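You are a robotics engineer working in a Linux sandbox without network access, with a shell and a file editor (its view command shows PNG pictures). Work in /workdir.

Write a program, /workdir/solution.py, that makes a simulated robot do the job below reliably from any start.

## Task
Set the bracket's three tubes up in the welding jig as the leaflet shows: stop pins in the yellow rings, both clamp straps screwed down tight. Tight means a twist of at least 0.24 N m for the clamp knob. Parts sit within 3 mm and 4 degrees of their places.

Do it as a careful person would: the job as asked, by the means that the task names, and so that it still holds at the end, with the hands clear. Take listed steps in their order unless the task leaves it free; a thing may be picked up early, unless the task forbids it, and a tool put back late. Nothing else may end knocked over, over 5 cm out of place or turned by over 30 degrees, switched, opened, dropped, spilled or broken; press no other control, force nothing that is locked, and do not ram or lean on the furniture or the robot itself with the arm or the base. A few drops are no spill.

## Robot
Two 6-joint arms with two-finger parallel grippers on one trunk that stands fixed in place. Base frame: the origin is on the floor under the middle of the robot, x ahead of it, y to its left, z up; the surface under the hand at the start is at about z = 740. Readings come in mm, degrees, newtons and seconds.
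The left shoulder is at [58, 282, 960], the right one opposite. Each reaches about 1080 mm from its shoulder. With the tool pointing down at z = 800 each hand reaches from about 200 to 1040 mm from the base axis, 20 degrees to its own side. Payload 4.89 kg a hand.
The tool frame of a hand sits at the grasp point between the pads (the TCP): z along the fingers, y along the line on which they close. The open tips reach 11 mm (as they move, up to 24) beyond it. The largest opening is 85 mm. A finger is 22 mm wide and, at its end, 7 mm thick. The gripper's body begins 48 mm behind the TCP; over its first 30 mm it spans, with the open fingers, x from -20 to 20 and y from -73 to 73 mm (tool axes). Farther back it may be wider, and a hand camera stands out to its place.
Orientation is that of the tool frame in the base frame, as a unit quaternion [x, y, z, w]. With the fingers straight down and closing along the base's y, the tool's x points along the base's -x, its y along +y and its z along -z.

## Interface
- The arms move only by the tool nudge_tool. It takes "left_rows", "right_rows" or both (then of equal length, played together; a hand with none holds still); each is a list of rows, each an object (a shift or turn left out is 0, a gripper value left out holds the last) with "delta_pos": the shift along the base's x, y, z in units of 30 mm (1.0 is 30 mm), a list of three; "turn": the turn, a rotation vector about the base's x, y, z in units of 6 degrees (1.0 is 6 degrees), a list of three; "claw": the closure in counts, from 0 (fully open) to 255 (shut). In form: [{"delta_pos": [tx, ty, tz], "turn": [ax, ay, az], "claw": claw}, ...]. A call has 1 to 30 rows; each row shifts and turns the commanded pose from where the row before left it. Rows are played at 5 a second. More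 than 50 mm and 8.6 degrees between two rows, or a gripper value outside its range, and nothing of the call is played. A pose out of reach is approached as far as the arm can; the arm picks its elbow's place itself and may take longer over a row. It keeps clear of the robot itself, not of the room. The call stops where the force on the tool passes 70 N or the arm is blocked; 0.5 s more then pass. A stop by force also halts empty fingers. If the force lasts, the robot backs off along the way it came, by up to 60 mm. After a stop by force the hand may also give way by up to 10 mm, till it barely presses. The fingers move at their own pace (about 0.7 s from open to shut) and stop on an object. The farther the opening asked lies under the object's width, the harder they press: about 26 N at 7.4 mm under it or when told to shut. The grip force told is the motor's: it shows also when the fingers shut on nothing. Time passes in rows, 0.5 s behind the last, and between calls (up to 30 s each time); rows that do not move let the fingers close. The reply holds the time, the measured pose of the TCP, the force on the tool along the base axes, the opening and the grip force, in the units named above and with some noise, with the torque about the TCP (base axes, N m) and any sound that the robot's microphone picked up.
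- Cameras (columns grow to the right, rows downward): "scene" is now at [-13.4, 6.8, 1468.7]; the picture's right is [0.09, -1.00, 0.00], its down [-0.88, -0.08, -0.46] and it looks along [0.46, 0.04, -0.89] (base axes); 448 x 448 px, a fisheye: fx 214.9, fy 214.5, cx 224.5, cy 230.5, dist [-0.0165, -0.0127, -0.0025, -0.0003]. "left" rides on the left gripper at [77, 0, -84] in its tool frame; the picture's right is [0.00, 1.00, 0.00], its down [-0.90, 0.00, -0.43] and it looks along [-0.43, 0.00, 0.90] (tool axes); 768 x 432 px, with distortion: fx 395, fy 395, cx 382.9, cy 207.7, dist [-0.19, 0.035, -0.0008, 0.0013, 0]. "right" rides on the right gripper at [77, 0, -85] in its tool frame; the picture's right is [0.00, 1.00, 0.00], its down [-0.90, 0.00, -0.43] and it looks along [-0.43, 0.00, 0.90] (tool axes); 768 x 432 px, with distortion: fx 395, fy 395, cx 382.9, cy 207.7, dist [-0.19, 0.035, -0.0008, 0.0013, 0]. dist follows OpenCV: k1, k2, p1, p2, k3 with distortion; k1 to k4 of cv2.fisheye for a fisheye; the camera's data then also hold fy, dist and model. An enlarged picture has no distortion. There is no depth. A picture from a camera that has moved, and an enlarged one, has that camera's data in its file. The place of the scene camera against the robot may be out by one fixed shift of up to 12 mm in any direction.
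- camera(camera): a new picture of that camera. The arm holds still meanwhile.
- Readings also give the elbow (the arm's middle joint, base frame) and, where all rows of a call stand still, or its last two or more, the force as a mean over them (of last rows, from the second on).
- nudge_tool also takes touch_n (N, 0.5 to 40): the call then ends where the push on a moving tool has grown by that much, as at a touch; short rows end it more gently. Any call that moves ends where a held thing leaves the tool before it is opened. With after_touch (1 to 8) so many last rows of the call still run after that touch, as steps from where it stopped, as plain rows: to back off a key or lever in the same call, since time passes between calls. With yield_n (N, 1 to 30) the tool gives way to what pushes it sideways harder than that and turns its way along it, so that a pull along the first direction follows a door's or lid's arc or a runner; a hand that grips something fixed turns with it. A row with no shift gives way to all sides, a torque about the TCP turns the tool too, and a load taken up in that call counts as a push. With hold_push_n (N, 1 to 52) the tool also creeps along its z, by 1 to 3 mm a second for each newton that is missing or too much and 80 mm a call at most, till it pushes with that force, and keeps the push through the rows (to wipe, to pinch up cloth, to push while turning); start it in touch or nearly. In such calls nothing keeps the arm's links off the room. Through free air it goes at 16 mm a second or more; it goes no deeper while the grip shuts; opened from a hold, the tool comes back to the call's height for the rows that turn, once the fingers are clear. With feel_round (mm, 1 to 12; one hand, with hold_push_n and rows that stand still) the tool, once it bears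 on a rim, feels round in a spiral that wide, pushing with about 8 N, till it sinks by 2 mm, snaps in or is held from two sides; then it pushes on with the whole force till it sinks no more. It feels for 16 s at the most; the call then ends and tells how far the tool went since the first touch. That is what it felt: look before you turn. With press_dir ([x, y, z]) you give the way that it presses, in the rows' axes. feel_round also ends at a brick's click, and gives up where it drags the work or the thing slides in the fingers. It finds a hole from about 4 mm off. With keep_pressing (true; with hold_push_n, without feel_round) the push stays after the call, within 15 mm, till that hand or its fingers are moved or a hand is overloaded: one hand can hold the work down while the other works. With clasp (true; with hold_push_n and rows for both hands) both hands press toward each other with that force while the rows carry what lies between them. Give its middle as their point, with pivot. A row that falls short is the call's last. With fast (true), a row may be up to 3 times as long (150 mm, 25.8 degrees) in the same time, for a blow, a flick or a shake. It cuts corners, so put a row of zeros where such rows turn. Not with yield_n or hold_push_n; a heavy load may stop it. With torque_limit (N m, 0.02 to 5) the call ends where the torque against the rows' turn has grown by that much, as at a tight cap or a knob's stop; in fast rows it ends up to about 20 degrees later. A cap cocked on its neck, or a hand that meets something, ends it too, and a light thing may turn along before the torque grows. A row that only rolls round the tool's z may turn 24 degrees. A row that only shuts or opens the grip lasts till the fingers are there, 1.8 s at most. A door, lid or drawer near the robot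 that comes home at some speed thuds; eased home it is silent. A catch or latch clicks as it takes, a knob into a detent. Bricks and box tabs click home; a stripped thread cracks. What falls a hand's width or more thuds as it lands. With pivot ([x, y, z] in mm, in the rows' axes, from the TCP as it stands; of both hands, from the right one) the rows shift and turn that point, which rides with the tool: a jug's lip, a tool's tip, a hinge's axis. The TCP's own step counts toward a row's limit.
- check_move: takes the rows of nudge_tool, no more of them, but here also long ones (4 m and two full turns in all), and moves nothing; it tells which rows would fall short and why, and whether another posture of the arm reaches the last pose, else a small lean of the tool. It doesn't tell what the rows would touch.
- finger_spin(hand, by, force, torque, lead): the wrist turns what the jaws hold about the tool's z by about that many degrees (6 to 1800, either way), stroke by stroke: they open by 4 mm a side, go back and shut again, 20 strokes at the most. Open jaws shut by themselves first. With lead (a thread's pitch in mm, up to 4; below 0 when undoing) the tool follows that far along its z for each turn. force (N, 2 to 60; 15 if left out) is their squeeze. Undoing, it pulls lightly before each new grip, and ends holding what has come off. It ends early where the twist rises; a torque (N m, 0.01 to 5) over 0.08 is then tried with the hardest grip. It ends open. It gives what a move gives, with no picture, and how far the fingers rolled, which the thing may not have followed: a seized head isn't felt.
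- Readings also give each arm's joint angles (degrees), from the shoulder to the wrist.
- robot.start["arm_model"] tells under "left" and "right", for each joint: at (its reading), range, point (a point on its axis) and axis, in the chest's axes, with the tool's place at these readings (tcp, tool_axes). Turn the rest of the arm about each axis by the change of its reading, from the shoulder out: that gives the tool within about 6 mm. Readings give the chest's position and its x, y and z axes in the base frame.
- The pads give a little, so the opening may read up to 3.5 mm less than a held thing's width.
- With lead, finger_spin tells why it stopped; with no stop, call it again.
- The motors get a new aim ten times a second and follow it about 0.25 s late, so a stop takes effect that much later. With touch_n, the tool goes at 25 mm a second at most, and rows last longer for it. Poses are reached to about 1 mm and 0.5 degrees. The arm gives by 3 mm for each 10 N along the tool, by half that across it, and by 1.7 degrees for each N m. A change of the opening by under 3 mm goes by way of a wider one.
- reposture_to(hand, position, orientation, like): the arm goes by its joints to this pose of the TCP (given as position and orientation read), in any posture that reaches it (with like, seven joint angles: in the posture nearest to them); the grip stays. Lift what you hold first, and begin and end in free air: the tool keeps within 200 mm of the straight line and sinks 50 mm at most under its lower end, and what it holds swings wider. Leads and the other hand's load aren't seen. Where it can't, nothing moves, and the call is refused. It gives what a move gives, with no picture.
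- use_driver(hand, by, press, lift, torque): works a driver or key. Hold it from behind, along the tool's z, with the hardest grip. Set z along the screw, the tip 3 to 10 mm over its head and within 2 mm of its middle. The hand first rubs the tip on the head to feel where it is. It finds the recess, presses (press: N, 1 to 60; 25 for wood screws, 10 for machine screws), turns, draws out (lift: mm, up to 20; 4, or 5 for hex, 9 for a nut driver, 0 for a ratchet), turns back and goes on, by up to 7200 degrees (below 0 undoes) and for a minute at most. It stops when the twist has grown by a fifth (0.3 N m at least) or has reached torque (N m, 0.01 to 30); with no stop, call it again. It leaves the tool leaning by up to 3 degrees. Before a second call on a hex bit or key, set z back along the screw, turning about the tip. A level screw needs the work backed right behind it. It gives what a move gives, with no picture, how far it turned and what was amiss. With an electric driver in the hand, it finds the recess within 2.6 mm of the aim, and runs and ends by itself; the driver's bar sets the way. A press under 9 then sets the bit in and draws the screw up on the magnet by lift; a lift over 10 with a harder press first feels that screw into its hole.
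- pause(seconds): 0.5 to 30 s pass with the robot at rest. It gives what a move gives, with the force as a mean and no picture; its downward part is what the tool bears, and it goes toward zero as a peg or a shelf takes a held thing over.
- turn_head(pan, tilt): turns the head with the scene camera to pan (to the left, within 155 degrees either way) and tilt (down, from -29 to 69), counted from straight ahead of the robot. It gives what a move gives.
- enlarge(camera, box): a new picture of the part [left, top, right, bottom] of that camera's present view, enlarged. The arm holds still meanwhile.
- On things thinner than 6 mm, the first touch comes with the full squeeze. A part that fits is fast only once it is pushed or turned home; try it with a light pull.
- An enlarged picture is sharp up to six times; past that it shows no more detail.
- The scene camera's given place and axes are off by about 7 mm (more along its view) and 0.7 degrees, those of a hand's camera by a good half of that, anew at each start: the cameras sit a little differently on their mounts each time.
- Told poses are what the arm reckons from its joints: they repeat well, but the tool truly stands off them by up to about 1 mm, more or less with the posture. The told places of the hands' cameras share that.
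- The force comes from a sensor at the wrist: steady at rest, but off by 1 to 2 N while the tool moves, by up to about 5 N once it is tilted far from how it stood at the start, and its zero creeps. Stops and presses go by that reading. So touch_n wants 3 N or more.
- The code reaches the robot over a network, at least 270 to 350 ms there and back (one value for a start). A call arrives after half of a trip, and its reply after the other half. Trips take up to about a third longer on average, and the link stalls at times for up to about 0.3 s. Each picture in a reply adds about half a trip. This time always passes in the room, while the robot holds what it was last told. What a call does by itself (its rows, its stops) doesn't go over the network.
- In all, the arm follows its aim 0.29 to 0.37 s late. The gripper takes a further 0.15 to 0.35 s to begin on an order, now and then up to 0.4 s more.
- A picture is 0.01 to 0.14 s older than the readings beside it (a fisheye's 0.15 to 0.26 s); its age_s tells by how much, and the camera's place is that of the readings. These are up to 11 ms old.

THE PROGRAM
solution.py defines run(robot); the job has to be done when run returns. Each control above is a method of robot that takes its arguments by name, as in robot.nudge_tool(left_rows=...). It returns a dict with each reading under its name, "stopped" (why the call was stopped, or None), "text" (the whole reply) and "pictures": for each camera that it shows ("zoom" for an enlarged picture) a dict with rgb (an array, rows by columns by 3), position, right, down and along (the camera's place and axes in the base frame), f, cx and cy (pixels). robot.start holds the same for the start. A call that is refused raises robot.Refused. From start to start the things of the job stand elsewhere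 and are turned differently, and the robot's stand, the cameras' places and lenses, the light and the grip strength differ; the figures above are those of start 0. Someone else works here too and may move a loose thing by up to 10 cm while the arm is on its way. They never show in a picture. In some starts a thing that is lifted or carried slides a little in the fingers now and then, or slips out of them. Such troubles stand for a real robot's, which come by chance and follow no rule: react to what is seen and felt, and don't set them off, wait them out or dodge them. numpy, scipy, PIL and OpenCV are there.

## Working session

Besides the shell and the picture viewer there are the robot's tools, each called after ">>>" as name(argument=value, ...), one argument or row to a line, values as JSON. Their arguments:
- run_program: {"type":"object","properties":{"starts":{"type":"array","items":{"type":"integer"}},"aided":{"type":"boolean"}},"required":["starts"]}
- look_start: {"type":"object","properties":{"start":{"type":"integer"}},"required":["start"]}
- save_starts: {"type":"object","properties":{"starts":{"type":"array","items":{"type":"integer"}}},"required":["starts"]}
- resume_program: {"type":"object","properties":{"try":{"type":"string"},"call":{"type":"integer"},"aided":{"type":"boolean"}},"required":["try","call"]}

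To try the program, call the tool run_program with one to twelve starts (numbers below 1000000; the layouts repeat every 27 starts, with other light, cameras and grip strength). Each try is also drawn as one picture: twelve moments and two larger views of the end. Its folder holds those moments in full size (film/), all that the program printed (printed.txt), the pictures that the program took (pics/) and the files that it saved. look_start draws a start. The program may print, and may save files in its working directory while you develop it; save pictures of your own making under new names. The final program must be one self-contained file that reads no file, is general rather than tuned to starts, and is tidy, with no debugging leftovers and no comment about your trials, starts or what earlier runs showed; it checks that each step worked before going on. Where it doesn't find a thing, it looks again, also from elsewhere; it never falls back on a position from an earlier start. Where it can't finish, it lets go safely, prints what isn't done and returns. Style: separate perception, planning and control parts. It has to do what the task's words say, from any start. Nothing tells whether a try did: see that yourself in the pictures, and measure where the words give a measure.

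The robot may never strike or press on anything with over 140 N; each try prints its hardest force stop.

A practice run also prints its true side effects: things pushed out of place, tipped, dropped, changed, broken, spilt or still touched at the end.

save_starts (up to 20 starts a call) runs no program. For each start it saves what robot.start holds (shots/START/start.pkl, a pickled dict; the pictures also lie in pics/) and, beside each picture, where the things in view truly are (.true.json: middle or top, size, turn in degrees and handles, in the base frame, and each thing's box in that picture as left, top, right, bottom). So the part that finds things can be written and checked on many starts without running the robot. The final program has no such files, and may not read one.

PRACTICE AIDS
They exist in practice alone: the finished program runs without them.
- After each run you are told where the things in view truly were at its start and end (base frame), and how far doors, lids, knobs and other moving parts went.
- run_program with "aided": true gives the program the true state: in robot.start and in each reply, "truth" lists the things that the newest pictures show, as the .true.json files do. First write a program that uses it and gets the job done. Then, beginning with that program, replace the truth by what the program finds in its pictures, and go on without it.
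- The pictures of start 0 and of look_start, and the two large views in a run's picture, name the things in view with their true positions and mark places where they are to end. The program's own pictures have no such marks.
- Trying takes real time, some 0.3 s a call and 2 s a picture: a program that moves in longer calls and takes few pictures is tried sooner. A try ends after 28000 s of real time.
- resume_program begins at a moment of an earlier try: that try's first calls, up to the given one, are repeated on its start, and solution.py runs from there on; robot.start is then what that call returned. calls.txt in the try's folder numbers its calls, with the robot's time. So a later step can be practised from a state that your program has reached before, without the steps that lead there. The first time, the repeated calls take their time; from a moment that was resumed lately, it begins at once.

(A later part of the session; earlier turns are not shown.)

```bash
cd /workdir && cat src/f_control.py
```

```text
# ======================================================================================
# Control: moving, feeling, gripping and screwing
# ======================================================================================

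TWIST_AIMED_AT, TWIST_ENOUGH = 0.42, 0.30
THREAD_PITCH = 1.25
THINNEST_GRIP = 5.0


class Mishap(Exception):
    """Something did not go as planned; the job looks again and has another try."""


class Link:
    """The robot and its newest readings."""

    def __init__(self, robot):
        self.robot, self.readings = robot, robot.start

    def nudge(self, hand, rows, **options):
        try:
            self.readings = self.robot.nudge_tool(**{hand + "_rows": rows}, **options)
        except self.robot.Refused as refusal:
            raise Mishap(f"a move was refused ({refusal})") from refusal
        return self.readings["stopped"]


class Arm:
    def __init__(self, link, name):
        self.link, self.name = link, name
        start = link.robot.start
        self.kinematics = Kinematics(start["arm_model"][name], np.array(start["chest position"]))
        self.mount, self.wood = np.eye(4), None
        self.load, self.gripping = None, False
        self.aim = self.pose

    def reading(self, name):
        return np.array(self.link.readings[f"{self.name}_{name}"], float)

    @property
    def pose(self):
        return frame(self.reading("position"), Rotation.from_quat(self.reading("orientation")).as_matrix())

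    @property
    def opening(self):
        return float(self.reading("gripper_width"))

    def look(self):
        picture = self.link.robot.camera(camera=self.name)["pictures"][self.name]
        return View(picture, self.mount, self.pose, self.opening, self.wood)

    def play(self, rows, **options):
        """Plays the rows and returns why they were stopped, if they were."""
        stopped = None
        while rows and not stopped:
            stopped, rows = self.link.nudge(self.name, rows[:30], **options), rows[30:]
            if stopped or (not rows and norm(difference(self.pose, self.aim)[0]) > 8):
                self.aim = self.pose
            if self.load is not None and not self.load.held:
                raise Mishap(f"the {self.load.kind.name} slipped out of the fingers")
        return stopped

    def rows_along(self, poses, stride):
        """The rows that lead the arm's aim along the poses."""
        rows = []
        for pose in poses:
            offset, rotation = difference(self.aim, pose)
            count = int(max(norm(offset) // stride, norm(rotation) // 8.4)) + 1
            rows += [{"delta_pos": list(offset / count / 30), "turn": list(rotation / count / 6)}] * count
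            self.aim = pose
        return rows

    def follow(self, poses, opening=None):
        """Goes through free air along the poses."""
        rows = self.rows_along(poses, 40) + [{}]
        if opening is not None:
            rows[0] = {**rows[0], "claw": claw_for(opening)}
        stopped = self.play(rows)
        offset, rotation = difference(self.pose, poses[-1])
        if norm(offset) > 1.5 or norm(rotation) > 1.5:
            self.aim = self.pose
        if stopped or norm(offset) > 8 or norm(rotation) > 4:
            raise Mishap(f"the {self.name} arm did not get where it should ({stopped or 'it fell short'})")

    def settle(self, pose):
        """Goes to the pose and takes out what error is left."""
        for tolerance in (0.5, 0.8):
            offset, rotation = difference(self.pose, pose)
            if norm(offset) > tolerance or norm(rotation) > tolerance:
                self.aim = self.pose
                self.follow([pose])

    def feel(self, pose, force=5.0, creep=0.0):
        """Goes slowly toward the pose, creeping over the last `creep` mm; tells whether it touched something."""
        way = norm(difference(self.aim, pose)[0])
        rows = self.rows_along([between(self.aim, pose, 1 - creep / way)], 4) if way > creep else []
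        rows += self.rows_along([pose], 1.4) if creep else []
        return bool(self.play(rows, touch_n=force))

    def feel_round(self, radius):
        self.play([{}] * 3, hold_push_n=7, feel_round=radius, press_dir=[0, 0, -1])
        self.aim = self.pose

    def set_opening(self, opening):
        self.gripping = opening == 0
        self.play([{"claw": claw_for(opening)}])

    def twist_about(self, centre):
        """The torque on the hand about the upright line through the centre."""
        lever = (self.pose[:3, 3] - centre) / 1000
        return float((self.reading("torque") + np.cross(lever, self.reading("wrist_force")))[2])


def claw_for(opening):
    return int(np.clip(round(255 - 3 * opening), 0, 255))


class Load:
    """A part in a hand."""

    def __init__(self, arm, kind, pose, least_width):
        self.arm, self.kind, self.least_width = arm, kind, least_width
        self.pose = self.origin = pose

    @property
    def pose(self):
        return self.arm.pose @ self.in_hand

    @pose.setter
    def pose(self, pose):
        self.in_hand = inverse(self.arm.pose) @ pose

    @property
    def held(self):
        return self.arm.opening > self.least_width - 2

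    def tool_for(self, pose):
        return pose @ inverse(self.in_hand)

    def settle(self, pose):
        self.arm.settle(self.tool_for(pose))

    def feel(self, pose, force=5.0, creep=30.0):
        return self.arm.feel(self.tool_for(pose), force, creep)

    def height_over(self, pose):
        return self.pose[2, 3] - pose[2, 3]


def close_in(arm, kind, tool):
    """Brings the open fingers along their length to either side of a part."""
    arm.settle(tool @ shift(0, 0, -APPROACH))
    if arm.feel(tool, 4.0):
        if (tool[:3, 3] - arm.pose[:3, 3]) @ tool[:3, 2] > 3:
            raise Mishap(f"the fingers met something on their way to the {kind.name}")
        arm.follow([moved(arm.pose, 0.7 * UP)])


def take(arm, kind, tool, pose, squarely):
    """Grips a part that is at `pose` when the tool is at `tool`, and eases it up."""
    least_width, most_width = (kind.width - 4, kind.width + 4) if squarely else (THINNEST_GRIP, arm.opening - 3)
    arm.set_opening(0)
    if not least_width <= arm.opening <= most_width:
        raise Mishap(f"the fingers shut to {arm.opening:.0f} mm, which is not the {kind.name}")
    across = arm.pose[:3, 1]
    arm.load = Load(arm, kind, moved(pose, across * (across @ (arm.pose[:3, 3] - tool[:3, 3]))), least_width)
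    if arm.feel(moved(arm.pose, 16 * UP), 15.0):
        raise Mishap(f"the {kind.name} does not come up freely")


def let_go(arm):
    """Opens the fingers a little and draws them back along their length."""
    arm.load = None
    if arm.gripping:
        arm.set_opening(arm.opening + 9)
    arm.feel(arm.pose @ shift(0, 0, -25), 10.0)
    arm.play(arm.rows_along([arm.pose @ shift(0, 0, -30)], 40) + [{}])


def shove(arm, tool, by):
    """Brings the shut fingers down behind a part and pushes it along."""
    arm.settle(moved(tool, 50 * UP))
    if arm.feel(tool, 4.0):
        raise Mishap("the fingers came down on something")
    arm.feel(moved(tool, by), 15.0)
    arm.feel(moved(arm.pose, -4 * by / norm(by) + 4 * UP), 15.0)
    arm.follow([moved(arm.pose, 50 * UP)])


def set_down(load, pose):
    """Lowers the part onto the bench; a rolled hand leaves its lower finger room to open."""
    if not load.feel(moved(pose, -25 * UP), creep=32):
        raise Mishap(f"the {load.kind.name} found no support")
    if abs(load.arm.pose[2, 1]) > 0.3:
        load.arm.follow([moved(load.arm.pose, 4 * UP)])


def lower_tube(load, goal, aside):
    """Lowers a tube onto the jig beside its place; one that hangs askew is pressed level."""
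    load.settle(moved(goal, aside + 40 * UP))
    load.feel(moved(goal, aside - 12 * UP), 6.0, creep=18)
    if load.height_over(goal) > 2.5:
        load.feel(moved(goal, aside - 15 * UP), 14.0)


def slide_home(load, goal, jig):
    """Slides a tube against its stops both ways, and again a little higher until it goes no farther."""
    ways, level = np.sign(SLIDES[load.kind]) @ jig[:3, :3].T, load.pose[2, 3]
    for lift in (0.6, 1.2, 1.8):
        before = load.pose[:3, 3]
        for way, other in zip(ways, ways[::-1]):
            load.settle(frame([*load.pose[:2, 3], level + lift] - 0.8 * other, goal[:3, :3]))
            ahead = (goal[:3, 3] - load.pose[:3, 3]) @ way
            if not load.feel(moved(load.pose, (max(ahead, 0) + 14) * way), 7.0):
                raise Mishap(f"the {load.kind.name} met no stop")
        load.feel(moved(load.pose, 7 * sum(ways)), 10.0)
        if (ways @ (load.pose[:3, 3] - before)).max() < 1.0:
            break
    load.feel(moved(load.pose, -3 * UP), 4.0)


def insert(load, goal, aside, free_height):
    """Lowers a pin into its hole, or a strap or knob over its stud; they meet at `free_height` over the goal."""
    start = moved(goal, (free_height + 6) * UP)
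    if load.feel(moved(start, aside), creep=0):
        raise Mishap(f"the {load.kind.name} came down on something")
    if np.any(aside):
        load.feel(start, 8.0)
    load.settle(start)
    load.feel(moved(goal, -6 * UP), creep=44)
    if load.height_over(goal) > 3:
        load.arm.feel_round(4)
    if load.height_over(goal) < -5 or norm((load.pose - goal)[:2, 3]) > 6:
        raise Mishap(f"the {load.kind.name} missed its seat")


class Screwing:
    """A hand at work on a knob that stands on its stud; the open fingers are round the knob at first."""

    def __init__(self, arm, stroke, centre):
        self.arm, self.stroke, self.centre = arm, stroke, centre
        self.hold, self.spin = stroke.hold, (stroke.first + stroke.last) / 2
        self.turned, self.idle_twists = 0.0, {}

    @property
    def twist(self):
        """The twist that the knob takes; what the sensor shows with open fingers varies along the stroke."""
        idle = np.interp(self.spin, *zip(*sorted(self.idle_twists.items())))
        return self.arm.twist_about(self.centre) - idle

    def arc(self, end, pitch):
        spins = np.linspace(self.spin, end, int(abs(end - self.spin) // 8) + 2)[1:]
        return [frame(self.centre + UP * pitch * (spin - self.spin) / 360) @ turn("z", spin) @ self.hold
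                for spin in spins]

    def regrip(self):
        """Goes back with open fingers and grips anew; the knob's lobes set the hand a little off its axis."""
        arm = self.arm
        arm.set_opening(KNOB.width + 11)
        self.hold, self.idle_twists = self.stroke.hold, {self.spin: arm.twist_about(self.centre)}
        arm.follow(self.arc(self.stroke.first, 0))
        self.spin = self.stroke.first
        self.idle_twists[self.spin] = arm.twist_about(self.centre)
        arm.set_opening(0)
        if abs(arm.opening - KNOB.width) > 4:
            raise Mishap("the fingers missed the knob")
        self.hold = self.hold @ shift(0, np.clip((inverse(arm.aim) @ arm.pose)[1, 3], -2, 2), 0)

    def advance(self, degrees, **options):
        """Turns the knob on, and tells whether that was stopped."""
        if not self.arm.gripping or self.spin - self.stroke.last < 6:
            self.regrip()
        end = max(self.stroke.last, self.spin - degrees)
        stopped = self.arm.play(self.arm.rows_along(self.arc(end, THREAD_PITCH), 40) + [{}], **options)
        middle = (self.spin + end) / 2
        made = self.spin - middle - wrapped(heading((self.arm.aim @ inverse(self.hold))[:3, 0]) - middle)
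        self.spin, self.turned = self.spin - made, self.turned + made
        self.centre = self.centre - UP * THREAD_PITCH * made / 360
        trace(f"turned {self.turned:.0f} torque {self.twist:.2f} {degrees} {bool(stopped)} F {self.arm.reading('wrist_force')} w {self.arm.opening} dy {(inverse(self.stroke.hold) @ self.hold)[1, 3]:.1f}")
        return bool(stopped)

    def tighten(self):
        """Runs the knob down in long strokes, and goes on in small steps once it begins to resist.

        A weak grip skips over the lobes short of the twist aimed at; a lesser twist, felt repeatedly, will then do.
        """
        small_steps, twists = 0, []
        while self.turned < 3200:
            stopped = self.advance(5) if small_steps else self.advance(220, torque_limit=0.15)
            if small_steps:
                twists.append(self.twist)
                if self.twist > TWIST_AIMED_AT or sum(felt > TWIST_ENOUGH for felt in twists) >= 6:
                    return
            small_steps = 16 if stopped or self.twist > 0.15 else max(small_steps - 1, 0)
        raise Mishap("the knob turns without getting tight")
```

>>> run_program(
  starts=[75,76,77,80,97,119],
  aided=true,
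)

```text
start 75: the program ran to its end; ended at 1242 s after 479 calls; force stops 0; side effects: none; picture: runs/028_start75/film.png
truly, at the start (base frame, mm): long leg tube middle [745.0, 224.0, 752.0], turned -176.0 degrees; short leg tube middle [981.0, 417.0, 752.0], turned -21.0 degrees; mitred brace middle [744.0, 328.0, 752.0], turned -17.0 degrees; stop pin middle [983.0, -280.0, 764.0], turned -85.0 degrees; stop pin middle [771.0, -183.0, 764.0], turned 149.0 degrees; stop pin middle [844.0, -229.0, 764.0], turned 123.0 degrees; clamp strap middle [754.0, -238.0, 758.0], turned -9.0 degrees; clamp strap middle [693.0, -308.0, 753.0], turned -25.0 degrees; clamp knob middle [1038.0, -277.0, 752.0], turned 140.0 degrees; clamp knob middle [757.0, -382.0, 752.0], turned -115.0 degrees
truly, at the end (base frame, mm): long leg tube middle [888.0, -13.0, 768.0], turned 90.0 degrees; short leg tube middle [788.0, 100.0, 768.0], turned -1.0 degrees; mitred brace middle [831.0, 43.0, 768.0], turned -45.0 degrees; stop pin middle [913.0, -75.0, 766.0], turned -71.0 degrees; stop pin middle [763.0, 125.0, 766.0], turned 169.0 degrees; stop pin middle [813.0, 25.0, 766.0], turned 91.0 degrees; clamp strap middle [850.0, -107.0, 785.0], turned 0.0 degrees; clamp strap middle [728.0, 63.0, 785.0], turned 91.0 degrees; clamp knob middle [728.0, 62.0, 801.0], turned 122.0 degrees; clamp knob middle [850.0, -107.0, 801.0], turned -128.0 degrees
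Trouble: the stop pin has been moved.
Trouble: the stop pin is no longer where it was.
The bracket is set up and both knobs are tight.

start 76: the program ran to its end; ended at 1515 s after 525 calls; force stops 0; side effects: none; picture: runs/028_start76/film.png
truly, at the start (base frame, mm): long leg tube middle [760.0, 242.0, 752.0], turned -171.0 degrees; short leg tube middle [875.0, 511.0, 752.0], turned -94.0 degrees; mitred brace middle [870.0, 326.0, 752.0], turned -10.0 degrees; stop pin middle [848.0, -298.0, 764.0], turned 169.0 degrees; stop pin middle [703.0, -416.0, 764.0], turned 2.0 degrees; stop pin middle [955.0, -14.0, 764.0], turned -20.0 degrees; clamp strap middle [804.0, -144.0, 744.0], turned -6.0 degrees; clamp strap middle [744.0, -291.0, 744.0], turned -12.0 degrees; clamp knob middle [639.0, -36.0, 752.0], turned -19.0 degrees; clamp knob middle [979.0, -227.0, 752.0], turned 146.0 degrees
truly, at the end (base frame, mm): long leg tube middle [888.0, 37.0, 768.0], turned -90.0 degrees; short leg tube middle [787.0, 150.0, 768.0], turned 180.0 degrees; mitred brace middle [831.0, 94.0, 768.0], turned -44.0 degrees; stop pin middle [763.0, 175.0, 766.0], turned -169.0 degrees; stop pin middle [913.0, -26.0, 766.0], turned 32.0 degrees; stop pin middle [814.0, 74.0, 766.0], turned 10.0 degrees; clamp strap middle [729.0, 112.0, 785.0], turned -90.0 degrees; clamp strap middle [852.0, -58.0, 785.0], turned -2.0 degrees; clamp knob middle [850.0, -57.0, 801.0], turned -52.0 degrees; clamp knob middle [728.0, 112.0, 801.0], turned 136.0 degrees
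Trouble: the long tube slipped out of the fingers.
Trouble: the short tube has been moved.
Trouble: the short tube is no longer where it was.
Trouble: the short tube could not be gripped where it lay.
Trouble: the clamp knob has been moved.
Trouble: the clamp knob is no longer where it was.
The bracket is set up and both knobs are tight.

start 77: the program ran to its end; ended at 1298 s after 462 calls; force stops 0; side effects: none; picture: runs/028_start77/film.png
truly, at the start (base frame, mm): long leg tube middle [932.0, 203.0, 752.0], turned -7.0 degrees; short leg tube middle [951.0, 344.0, 752.0], turned -24.0 degrees; mitred brace middle [789.0, 324.0, 752.0], turned -72.0 degrees; stop pin middle [897.0, -398.0, 764.0], turned 65.0 degrees; stop pin middle [776.0, -511.0, 764.0], turned 15.0 degrees; stop pin middle [1040.0, -115.0, 764.0], turned 77.0 degrees; clamp strap middle [749.0, -284.0, 754.0], turned 12.0 degrees; clamp strap middle [807.0, -349.0, 758.0], turned -8.0 degrees; clamp knob middle [980.0, -488.0, 752.0], turned 166.0 degrees; clamp knob middle [904.0, -327.0, 752.0], turned 178.0 degrees
truly, at the end (base frame, mm): long leg tube middle [938.0, -63.0, 768.0], turned -90.0 degrees; short leg tube middle [838.0, 50.0, 768.0], turned 180.0 degrees; mitred brace middle [881.0, -7.0, 768.0], turned -44.0 degrees; stop pin middle [963.0, -126.0, 766.0], turned 81.0 degrees; stop pin middle [813.0, 75.0, 766.0], turned 56.0 degrees; stop pin middle [863.0, -26.0, 766.0], turned 107.0 degrees; clamp strap middle [778.0, 12.0, 785.0], turned 90.0 degrees; clamp strap middle [901.0, -157.0, 785.0], turned 0.0 degrees; clamp knob middle [778.0, 12.0, 801.0], turned 156.0 degrees; clamp knob middle [900.0, -157.0, 801.0], turned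 164.0 degrees
Trouble: the clamp knob is no longer where it was.
The bracket is set up and both knobs are tight.

start 80: the program ran to its end; ended at 1325 s after 501 calls; force stops 0; side effects: none; picture: runs/028_start80/film.png
truly, at the start (base frame, mm): long leg tube middle [776.0, 262.0, 752.0], turned 14.0 degrees; short leg tube middle [879.0, 447.0, 752.0], turned -32.0 degrees; mitred brace middle [869.0, 349.0, 752.0], turned -9.0 degrees; stop pin middle [834.0, -413.0, 764.0], turned -57.0 degrees; stop pin middle [702.0, -150.0, 764.0], turned -47.0 degrees; stop pin middle [1051.0, -333.0, 764.0], turned 63.0 degrees; clamp strap middle [809.0, -178.0, 758.0], turned 9.0 degrees; clamp strap middle [812.0, -259.0, 758.0], turned 7.0 degrees; clamp knob middle [770.0, -324.0, 752.0], turned 84.0 degrees; clamp knob middle [986.0, -118.0, 752.0], turned 12.0 degrees
truly, at the end (base frame, mm): long leg tube middle [938.0, 37.0, 768.0], turned -90.0 degrees; short leg tube middle [837.0, 150.0, 768.0], turned 0.0 degrees; mitred brace middle [881.0, 93.0, 768.0], turned -45.0 degrees; stop pin middle [964.0, -25.0, 766.0], turned -11.0 degrees; stop pin middle [813.0, 175.0, 766.0], turned -27.0 degrees; stop pin middle [863.0, 75.0, 766.0], turned 114.0 degrees; clamp strap middle [778.0, 112.0, 785.0], turned 90.0 degrees; clamp strap middle [900.0, -57.0, 785.0], turned 0.0 degrees; clamp knob middle [900.0, -57.0, 801.0], turned 72.0 degrees; clamp knob middle [778.0, 112.0, 801.0], turned -68.0 degrees
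The bracket is set up and both knobs are tight.

start 97: the program ran to its end; ended at 1296 s after 469 calls; force stops 0; side effects: none; picture: runs/028_start97/film.png
truly, at the start (base frame, mm): long leg tube middle [818.0, 309.0, 752.0], turned -171.0 degrees; short leg tube middle [978.0, 478.0, 752.0], turned -91.0 degrees; mitred brace middle [829.0, 422.0, 752.0], turned 1.0 degrees; stop pin middle [714.0, -289.0, 764.0], turned -117.0 degrees; stop pin middle [644.0, -166.0, 764.0], turned 56.0 degrees; clamp strap middle [703.0, -91.0, 744.0], turned -10.0 degrees; clamp strap middle [758.0, -195.0, 758.0], turned 0.0 degrees; clamp knob middle [612.0, -57.0, 752.0], turned -123.0 degrees; clamp knob middle [845.0, -104.0, 752.0], turned 91.0 degrees
truly, at the end (base frame, mm): long leg tube middle [888.0, 87.0, 768.0], turned 90.0 degrees; short leg tube middle [788.0, 200.0, 768.0], turned 180.0 degrees; mitred brace middle [831.0, 143.0, 768.0], turned -45.0 degrees; stop pin middle [763.0, 225.0, 766.0], turned 23.0 degrees; stop pin middle [913.0, 25.0, 766.0], turned -98.0 degrees; stop pin middle [813.0, 124.0, 766.0], turned 165.0 degrees; clamp strap middle [728.0, 162.0, 785.0], turned 90.0 degrees; clamp strap middle [850.0, -7.0, 785.0], turned 0.0 degrees; clamp knob middle [728.0, 162.0, 801.0], turned -145.0 degrees; clamp knob middle [851.0, -7.0, 801.0], turned 58.0 degrees
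Trouble: the stop pin has been moved.
Trouble: the stop pin is no longer where it was.
The bracket is set up and both knobs are tight.

start 119: the program ran to its end; ended at 1513 s after 560 calls; force stops 0; side effects: none; picture: runs/028_start119/film.png
truly, at the start (base frame, mm): long leg tube middle [935.0, 336.0, 752.0], turned -4.0 degrees; short leg tube middle [942.0, 562.0, 752.0], turned 140.0 degrees; mitred brace middle [904.0, 430.0, 752.0], turned -163.0 degrees; stop pin middle [883.0, -290.0, 764.0], turned 69.0 degrees; stop pin middle [744.0, -57.0, 764.0], turned 156.0 degrees; stop pin middle [948.0, -174.0, 764.0], turned 142.0 degrees; clamp strap middle [862.0, -93.0, 744.0], turned 1.0 degrees; clamp strap middle [856.0, -214.0, 758.0], turned 7.0 degrees; clamp knob middle [760.0, -209.0, 752.0], turned 79.0 degrees; clamp knob middle [978.0, -87.0, 752.0], turned -21.0 degrees
truly, at the end (base frame, mm): long leg tube middle [988.0, 87.0, 768.0], turned -90.0 degrees; short leg tube middle [888.0, 200.0, 768.0], turned 180.0 degrees; mitred brace middle [931.0, 143.0, 768.0], turned -45.0 degrees; stop pin middle [913.0, 125.0, 766.0], turned 112.0 degrees; stop pin middle [1013.0, 25.0, 766.0], turned 171.0 degrees; stop pin middle [863.0, 225.0, 766.0], turned -174.0 degrees; clamp strap middle [828.0, 162.0, 785.0], turned -90.0 degrees; clamp strap middle [949.0, -7.0, 785.0], turned 0.0 degrees; clamp knob middle [951.0, -7.0, 801.0], turned 72.0 degrees; clamp knob middle [828.0, 162.0, 801.0], turned -81.0 degrees
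Trouble: the short tube has been moved.
Trouble: the short tube is no longer where it was.
The bracket is set up and both knobs are tight.
```

```bash
cd /workdir && python dev/check.py 028; python dev/sum.py 028
```

```text
s/028_start119 (1.7, 0.0, 'clamp strap') max yaw 0.0 []
ns/028_start75 (1.0, 0.0, 'mitred brace') max yaw 1.0 []
ns/028_start76 (1.6, 2.0, 'clamp strap') max yaw 2.0 []
ns/028_start77 (1.0, 1.0, 'mitred brace') max yaw 1.0 []
ns/028_start80 (1.2, 0.0, 'short leg tube') max yaw 0.0 []
ns/028_start97 (1.0, 0.0, 'mitred brace') max yaw 0.0 []
===== 028_start119
[127] placed [-1.8  1.6 -0.4] [ 0.  -3.  -2.7]
[143] close False 0.0 [  0.  112.4   0.  112.3] [0. 0. 0.]
[143] PRINT Trouble: the short tube has been moved.
[149] PRINT Trouble: the short tube is no longer where it was.
[312] sits short tube True 0.91 [-1.8  0.9  0. ] [ 0.  -0.  -0.1] TRUE-this [0.5 0.6 0.1] yaw -0 tilt 0
[312] sits stop pin True 0.98 [ 0.6  0.8 -3. ] [-0.1 -0.1  0. ] TRUE-this [0.4 0.6 0.1] yaw 0 tilt 0
[331] STOP stopped in row 3 (right hand): it sank and bears again, or is held from two sides
   screw 2184:-0.23 0.29 0.22 0.09 0.38 0.36 0.55 Fmax 9
   screw 2168:-0.13 0.08 0.14 0.19 0.20 0.10 0.21 0.26 0.27 0.37 0.51 Fmax 6
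[558] sits stop pin True 0.99 [ 0.5  0.7 -2.6] [-0.1 -0.1  0. ] TRUE-this [0.4 0.6 0.1] yaw 0 tilt 0
[560] PRINT The bracket is set up and both knobs are tight.
===== 028_start75
[192] placed [-1.5  1.2  0.6] [ 0.  -2.9  1. ]
[209] close False 0.0 [35.8 18.7 36.2 19. ] [0. 0. 0.]
[209] PRINT Trouble: the stop pin has been moved.
[215] PRINT Trouble: the stop pin is no longer where it was.
[270] pick clamp strap [ 692.5 -306.8  753.1] 13 right True 1.9 tilt 13 corr [ 0.1 -1.   0. ] 0.96 TRUE-this [ 0.3 -0.2 -0.1] yaw 0 tilt 10
[281] placed [0.3 0.4 2.6] [-1.   0.1  0.4]
[292] sits short tube True 0.9 [-2.8  0.9  0. ] [ 0.  -0.  -0.2] TRUE-this [-0.5  0.1  0.4] yaw -1 tilt 0
[297] sits stop pin True 0.98 [ 0.6  0.5 -2.8] [-0.1 -0.1 -0. ] TRUE-this [-0.5  0.1  0.4] yaw 0 tilt 0
[311] in hand True 0.94 [0.3 0.3 0. ] [ 0.  -0.1  0.3] jig [-0.1  0.2  0.3] TRUE-this [-1.3 -1.1  0.5] yaw 0 tilt 1
   screw 2188:-0.16 0.20 0.22 0.34 0.41 0.52 Fmax 12
[393] in hand True 0.99 [0.3 0.6 0.5] [-0.1  0.1 -0.2] jig [-0.   0.4  0.2] TRUE-this [-1.6 -1.3  0.8] yaw 0 tilt 0
   screw 2183:-0.18 0.19 0.16 0.14 0.04 0.18 0.19 0.30 0.37 0.39 0.43 Fmax 7
[473] sits short tube True 0.87 [-2.3  1.  -0. ] [-0.   0.  -0.3] TRUE-this [-0.5  0.1  0.4] yaw -1 tilt 0
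[479] PRINT The bracket is set up and both knobs are tight.
===== 028_start76
[114] STOP stopped in row 10 (left hand): the held thing left the tool
[114] PRINT Trouble: the long tube slipped out of the fingers.
[166] close False 0.0 [  0.  117.3   0.  117. ] [0. 0. 0.]
[166] PRINT Trouble: the short tube has been moved.
[172] PRINT Trouble: the short tube is no longer where it was.
[176] push short tube [975.2 501.  751.9] left [-119.9   -5.8    0. ] tilt 20
[182] PRINT Trouble: the short tube could not be gripped where it lay.
[209] placed [-2.1  0.4  0.6] [ 0.  -0.4 -1.1]
[265] in hand True 0.99 [ 0.4 -0.6 -0. ] [-0.1  0.1  0. ] jig [0.  0.5 0.5] TRUE-this [-1.6 -0.4  0.5] yaw 0 tilt 0
[271] STOP stopped in row 3 (right hand): it sank and bears again, or is held from two sides
[296] placed [ 1.7 -0.9 -1.1] [-7.9 -5.9  8.7]
[332] sits long tube True 0.84 [1.6 1.1 0. ] [ 0.  -0.   0.1] TRUE-this [-0.9  0.5  0.6] yaw 0 tilt 0
[332] sits short tube True 0.81 [-2.1  1.5  0. ] [ 0.  -0.   0.3] TRUE-this [-2.1  0.8  0.6] yaw 0 tilt 0
[337] sits stop pin True 0.98 [-0.   0.1 -2.6] [-0.   0.1  0.1] TRUE-this [ 0.1 -0.2  0.6] yaw 0 tilt 0
[351] in hand True 0.93 [ 0.3 -0.3  0. ] [ 0.1 -0.1  0.3] jig [0.1 0.3 0.5] TRUE-this [-1.6 -0.7  0.9] yaw 0 tilt 0
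   screw 2189:-0.13 0.18 0.23 0.29 0.38 0.44 Fmax 10
[426] pick clamp knob [ 980.1 -229.1  757.4] 0 right True 21.3 tilt 18 corr [ 0.7  1.6 -0. ] 0.78 TRUE-this [-1.8  0.5 -5.4] yaw 0 tilt 0
[429] close False 0.44 [31.8 32.4 31.2 26.9] [ 0.1  0.3 -0.1]
[429] PRINT Trouble: the clamp knob has been moved.
[436] PRINT Trouble: the clamp knob is no longer where it was.
   screw 2181:-0.17 0.20 0.21 0.21 0.36 0.37 0.43 Fmax 11
[525] PRINT The bracket is set up and both knobs are tight.
===== 028_start77
[53] in hand True 1.0 [-0.1 -0.4  0.1] [-0.2  0.3 -0. ] jig [ 0.3 -0.1  0.5] TRUE-this [-1.6 -0.2 -0.8] yaw 0 tilt 0
[259] pick clamp strap [ 750.1 -284.8  755. ] 13 right True 1.4 tilt 7 corr [ 0.6 -0.2 -0.3] 1.0 TRUE-this [-1.7  1.  -0.7] yaw 0 tilt 11
[281] sits stop pin True 0.97 [-0.1  0.1 -3.2] [-0. -0.  0.] TRUE-this [-0.7 -0.5 -0.3] yaw 0 tilt 0
[295] in hand True 0.93 [ 0.1 -0.4  0. ] [-0.   0.1  1.1] jig [ 0.3 -0.2  0.4] TRUE-this [-2.   0.1  0.2] yaw 0 tilt 1
   screw 2173:-0.18 0.15 0.15 0.07 0.24 0.22 0.33 0.44 Fmax 8
[368] PRINT Trouble: the clamp knob is no longer where it was.
[382] in hand True 0.92 [-0.  -0.5  0.1] [0.  0.1 1.8] jig [ 0.3 -0.1  0.3] TRUE-this [-1.9 -0.2 -0. ] yaw 0 tilt 0
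   screw 2172:-0.15 0.19 0.22 0.28 0.37 0.31 0.27 0.24 0.15 0.08 0.36 0.48 Fmax 8
[462] PRINT The bracket is set up and both knobs are tight.
===== 028_start80
[103] in hand True 0.8 [-0.3  0.  -0.4] [ 0.1 -0.1 -0.2] jig [-0.3  0.3  0.3] TRUE-this [-0.1  1.8  1. ] yaw 0 tilt 1
[119] placed [-0.4 -2.  -1.1] [ 0.  -0.2 -1.9]
[280] sits short tube True 0.88 [-2.7  1.3  0. ] [ 0.  -0.  -0.1] TRUE-this [-1.2  0.2  0.1] yaw 0 tilt 0
[285] sits short tube True 0.95 [-1.8  0.6  0. ] [ 0.  -0.  -0.5] TRUE-this [-1.2  0.2  0.1] yaw 0 tilt 0
[285] sits stop pin True 0.95 [ 0.3  0.7 -3. ] [-0. -0. -0.] TRUE-this [-0.1  0.2  0.1] yaw 0 tilt 0
   screw 2170:-0.13 0.19 0.26 0.22 0.06 0.37 0.42 0.41 0.57 Fmax 7
[423] in hand True 0.89 [-0.1  0.1  0. ] [-0.   0.1 -2.8] jig [-0.4 -0.1  0. ] TRUE-this [-0.9 -0.2  0.3] yaw 0 tilt 0
   screw 2172:-0.11 0.23 0.23 0.21 0.30 0.41 0.44 Fmax 7
[496] sits short tube True 0.92 [-2.3  1.   0. ] [ 0. -0. -0.] TRUE-this [-1.2  0.2  0.1] yaw 0 tilt 0
[500] sits stop pin True 0.99 [ 0.1  0.7 -3.2] [-0.  0. -0.] TRUE-this [-0.1  0.2  0.1] yaw 0 tilt 0
[501] PRINT The bracket is set up and both knobs are tight.
===== 028_start97
[45] close False 0.0 [35.8 23.7 36.6 18.6] [0. 0. 0.]
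[45] PRINT Trouble: the stop pin has been moved.
[51] PRINT Trouble: the stop pin is no longer where it was.
[192] in hand True 0.86 [-0.2  0.5 -0.1] [ 0.2  0.3 -0.4] jig [ 0.3  0.6 -0.2] TRUE-this [ 0.6 -1.9 -0.8] yaw 0 tilt 0
[294] sits stop pin True 0.97 [-0.2  0.2 -3.1] [-0.  0. -0.] TRUE-this [-0.2 -0.9 -0.1] yaw 0 tilt 0
   screw 2178:-0.25 0.27 0.21 0.15 0.09 0.33 0.41 0.46 Fmax 8
   screw 2170:-0.14 0.15 0.17 0.15 0.18 0.22 0.22 0.33 0.44 Fmax 8
[469] PRINT The bracket is set up and both knobs are tight.
```

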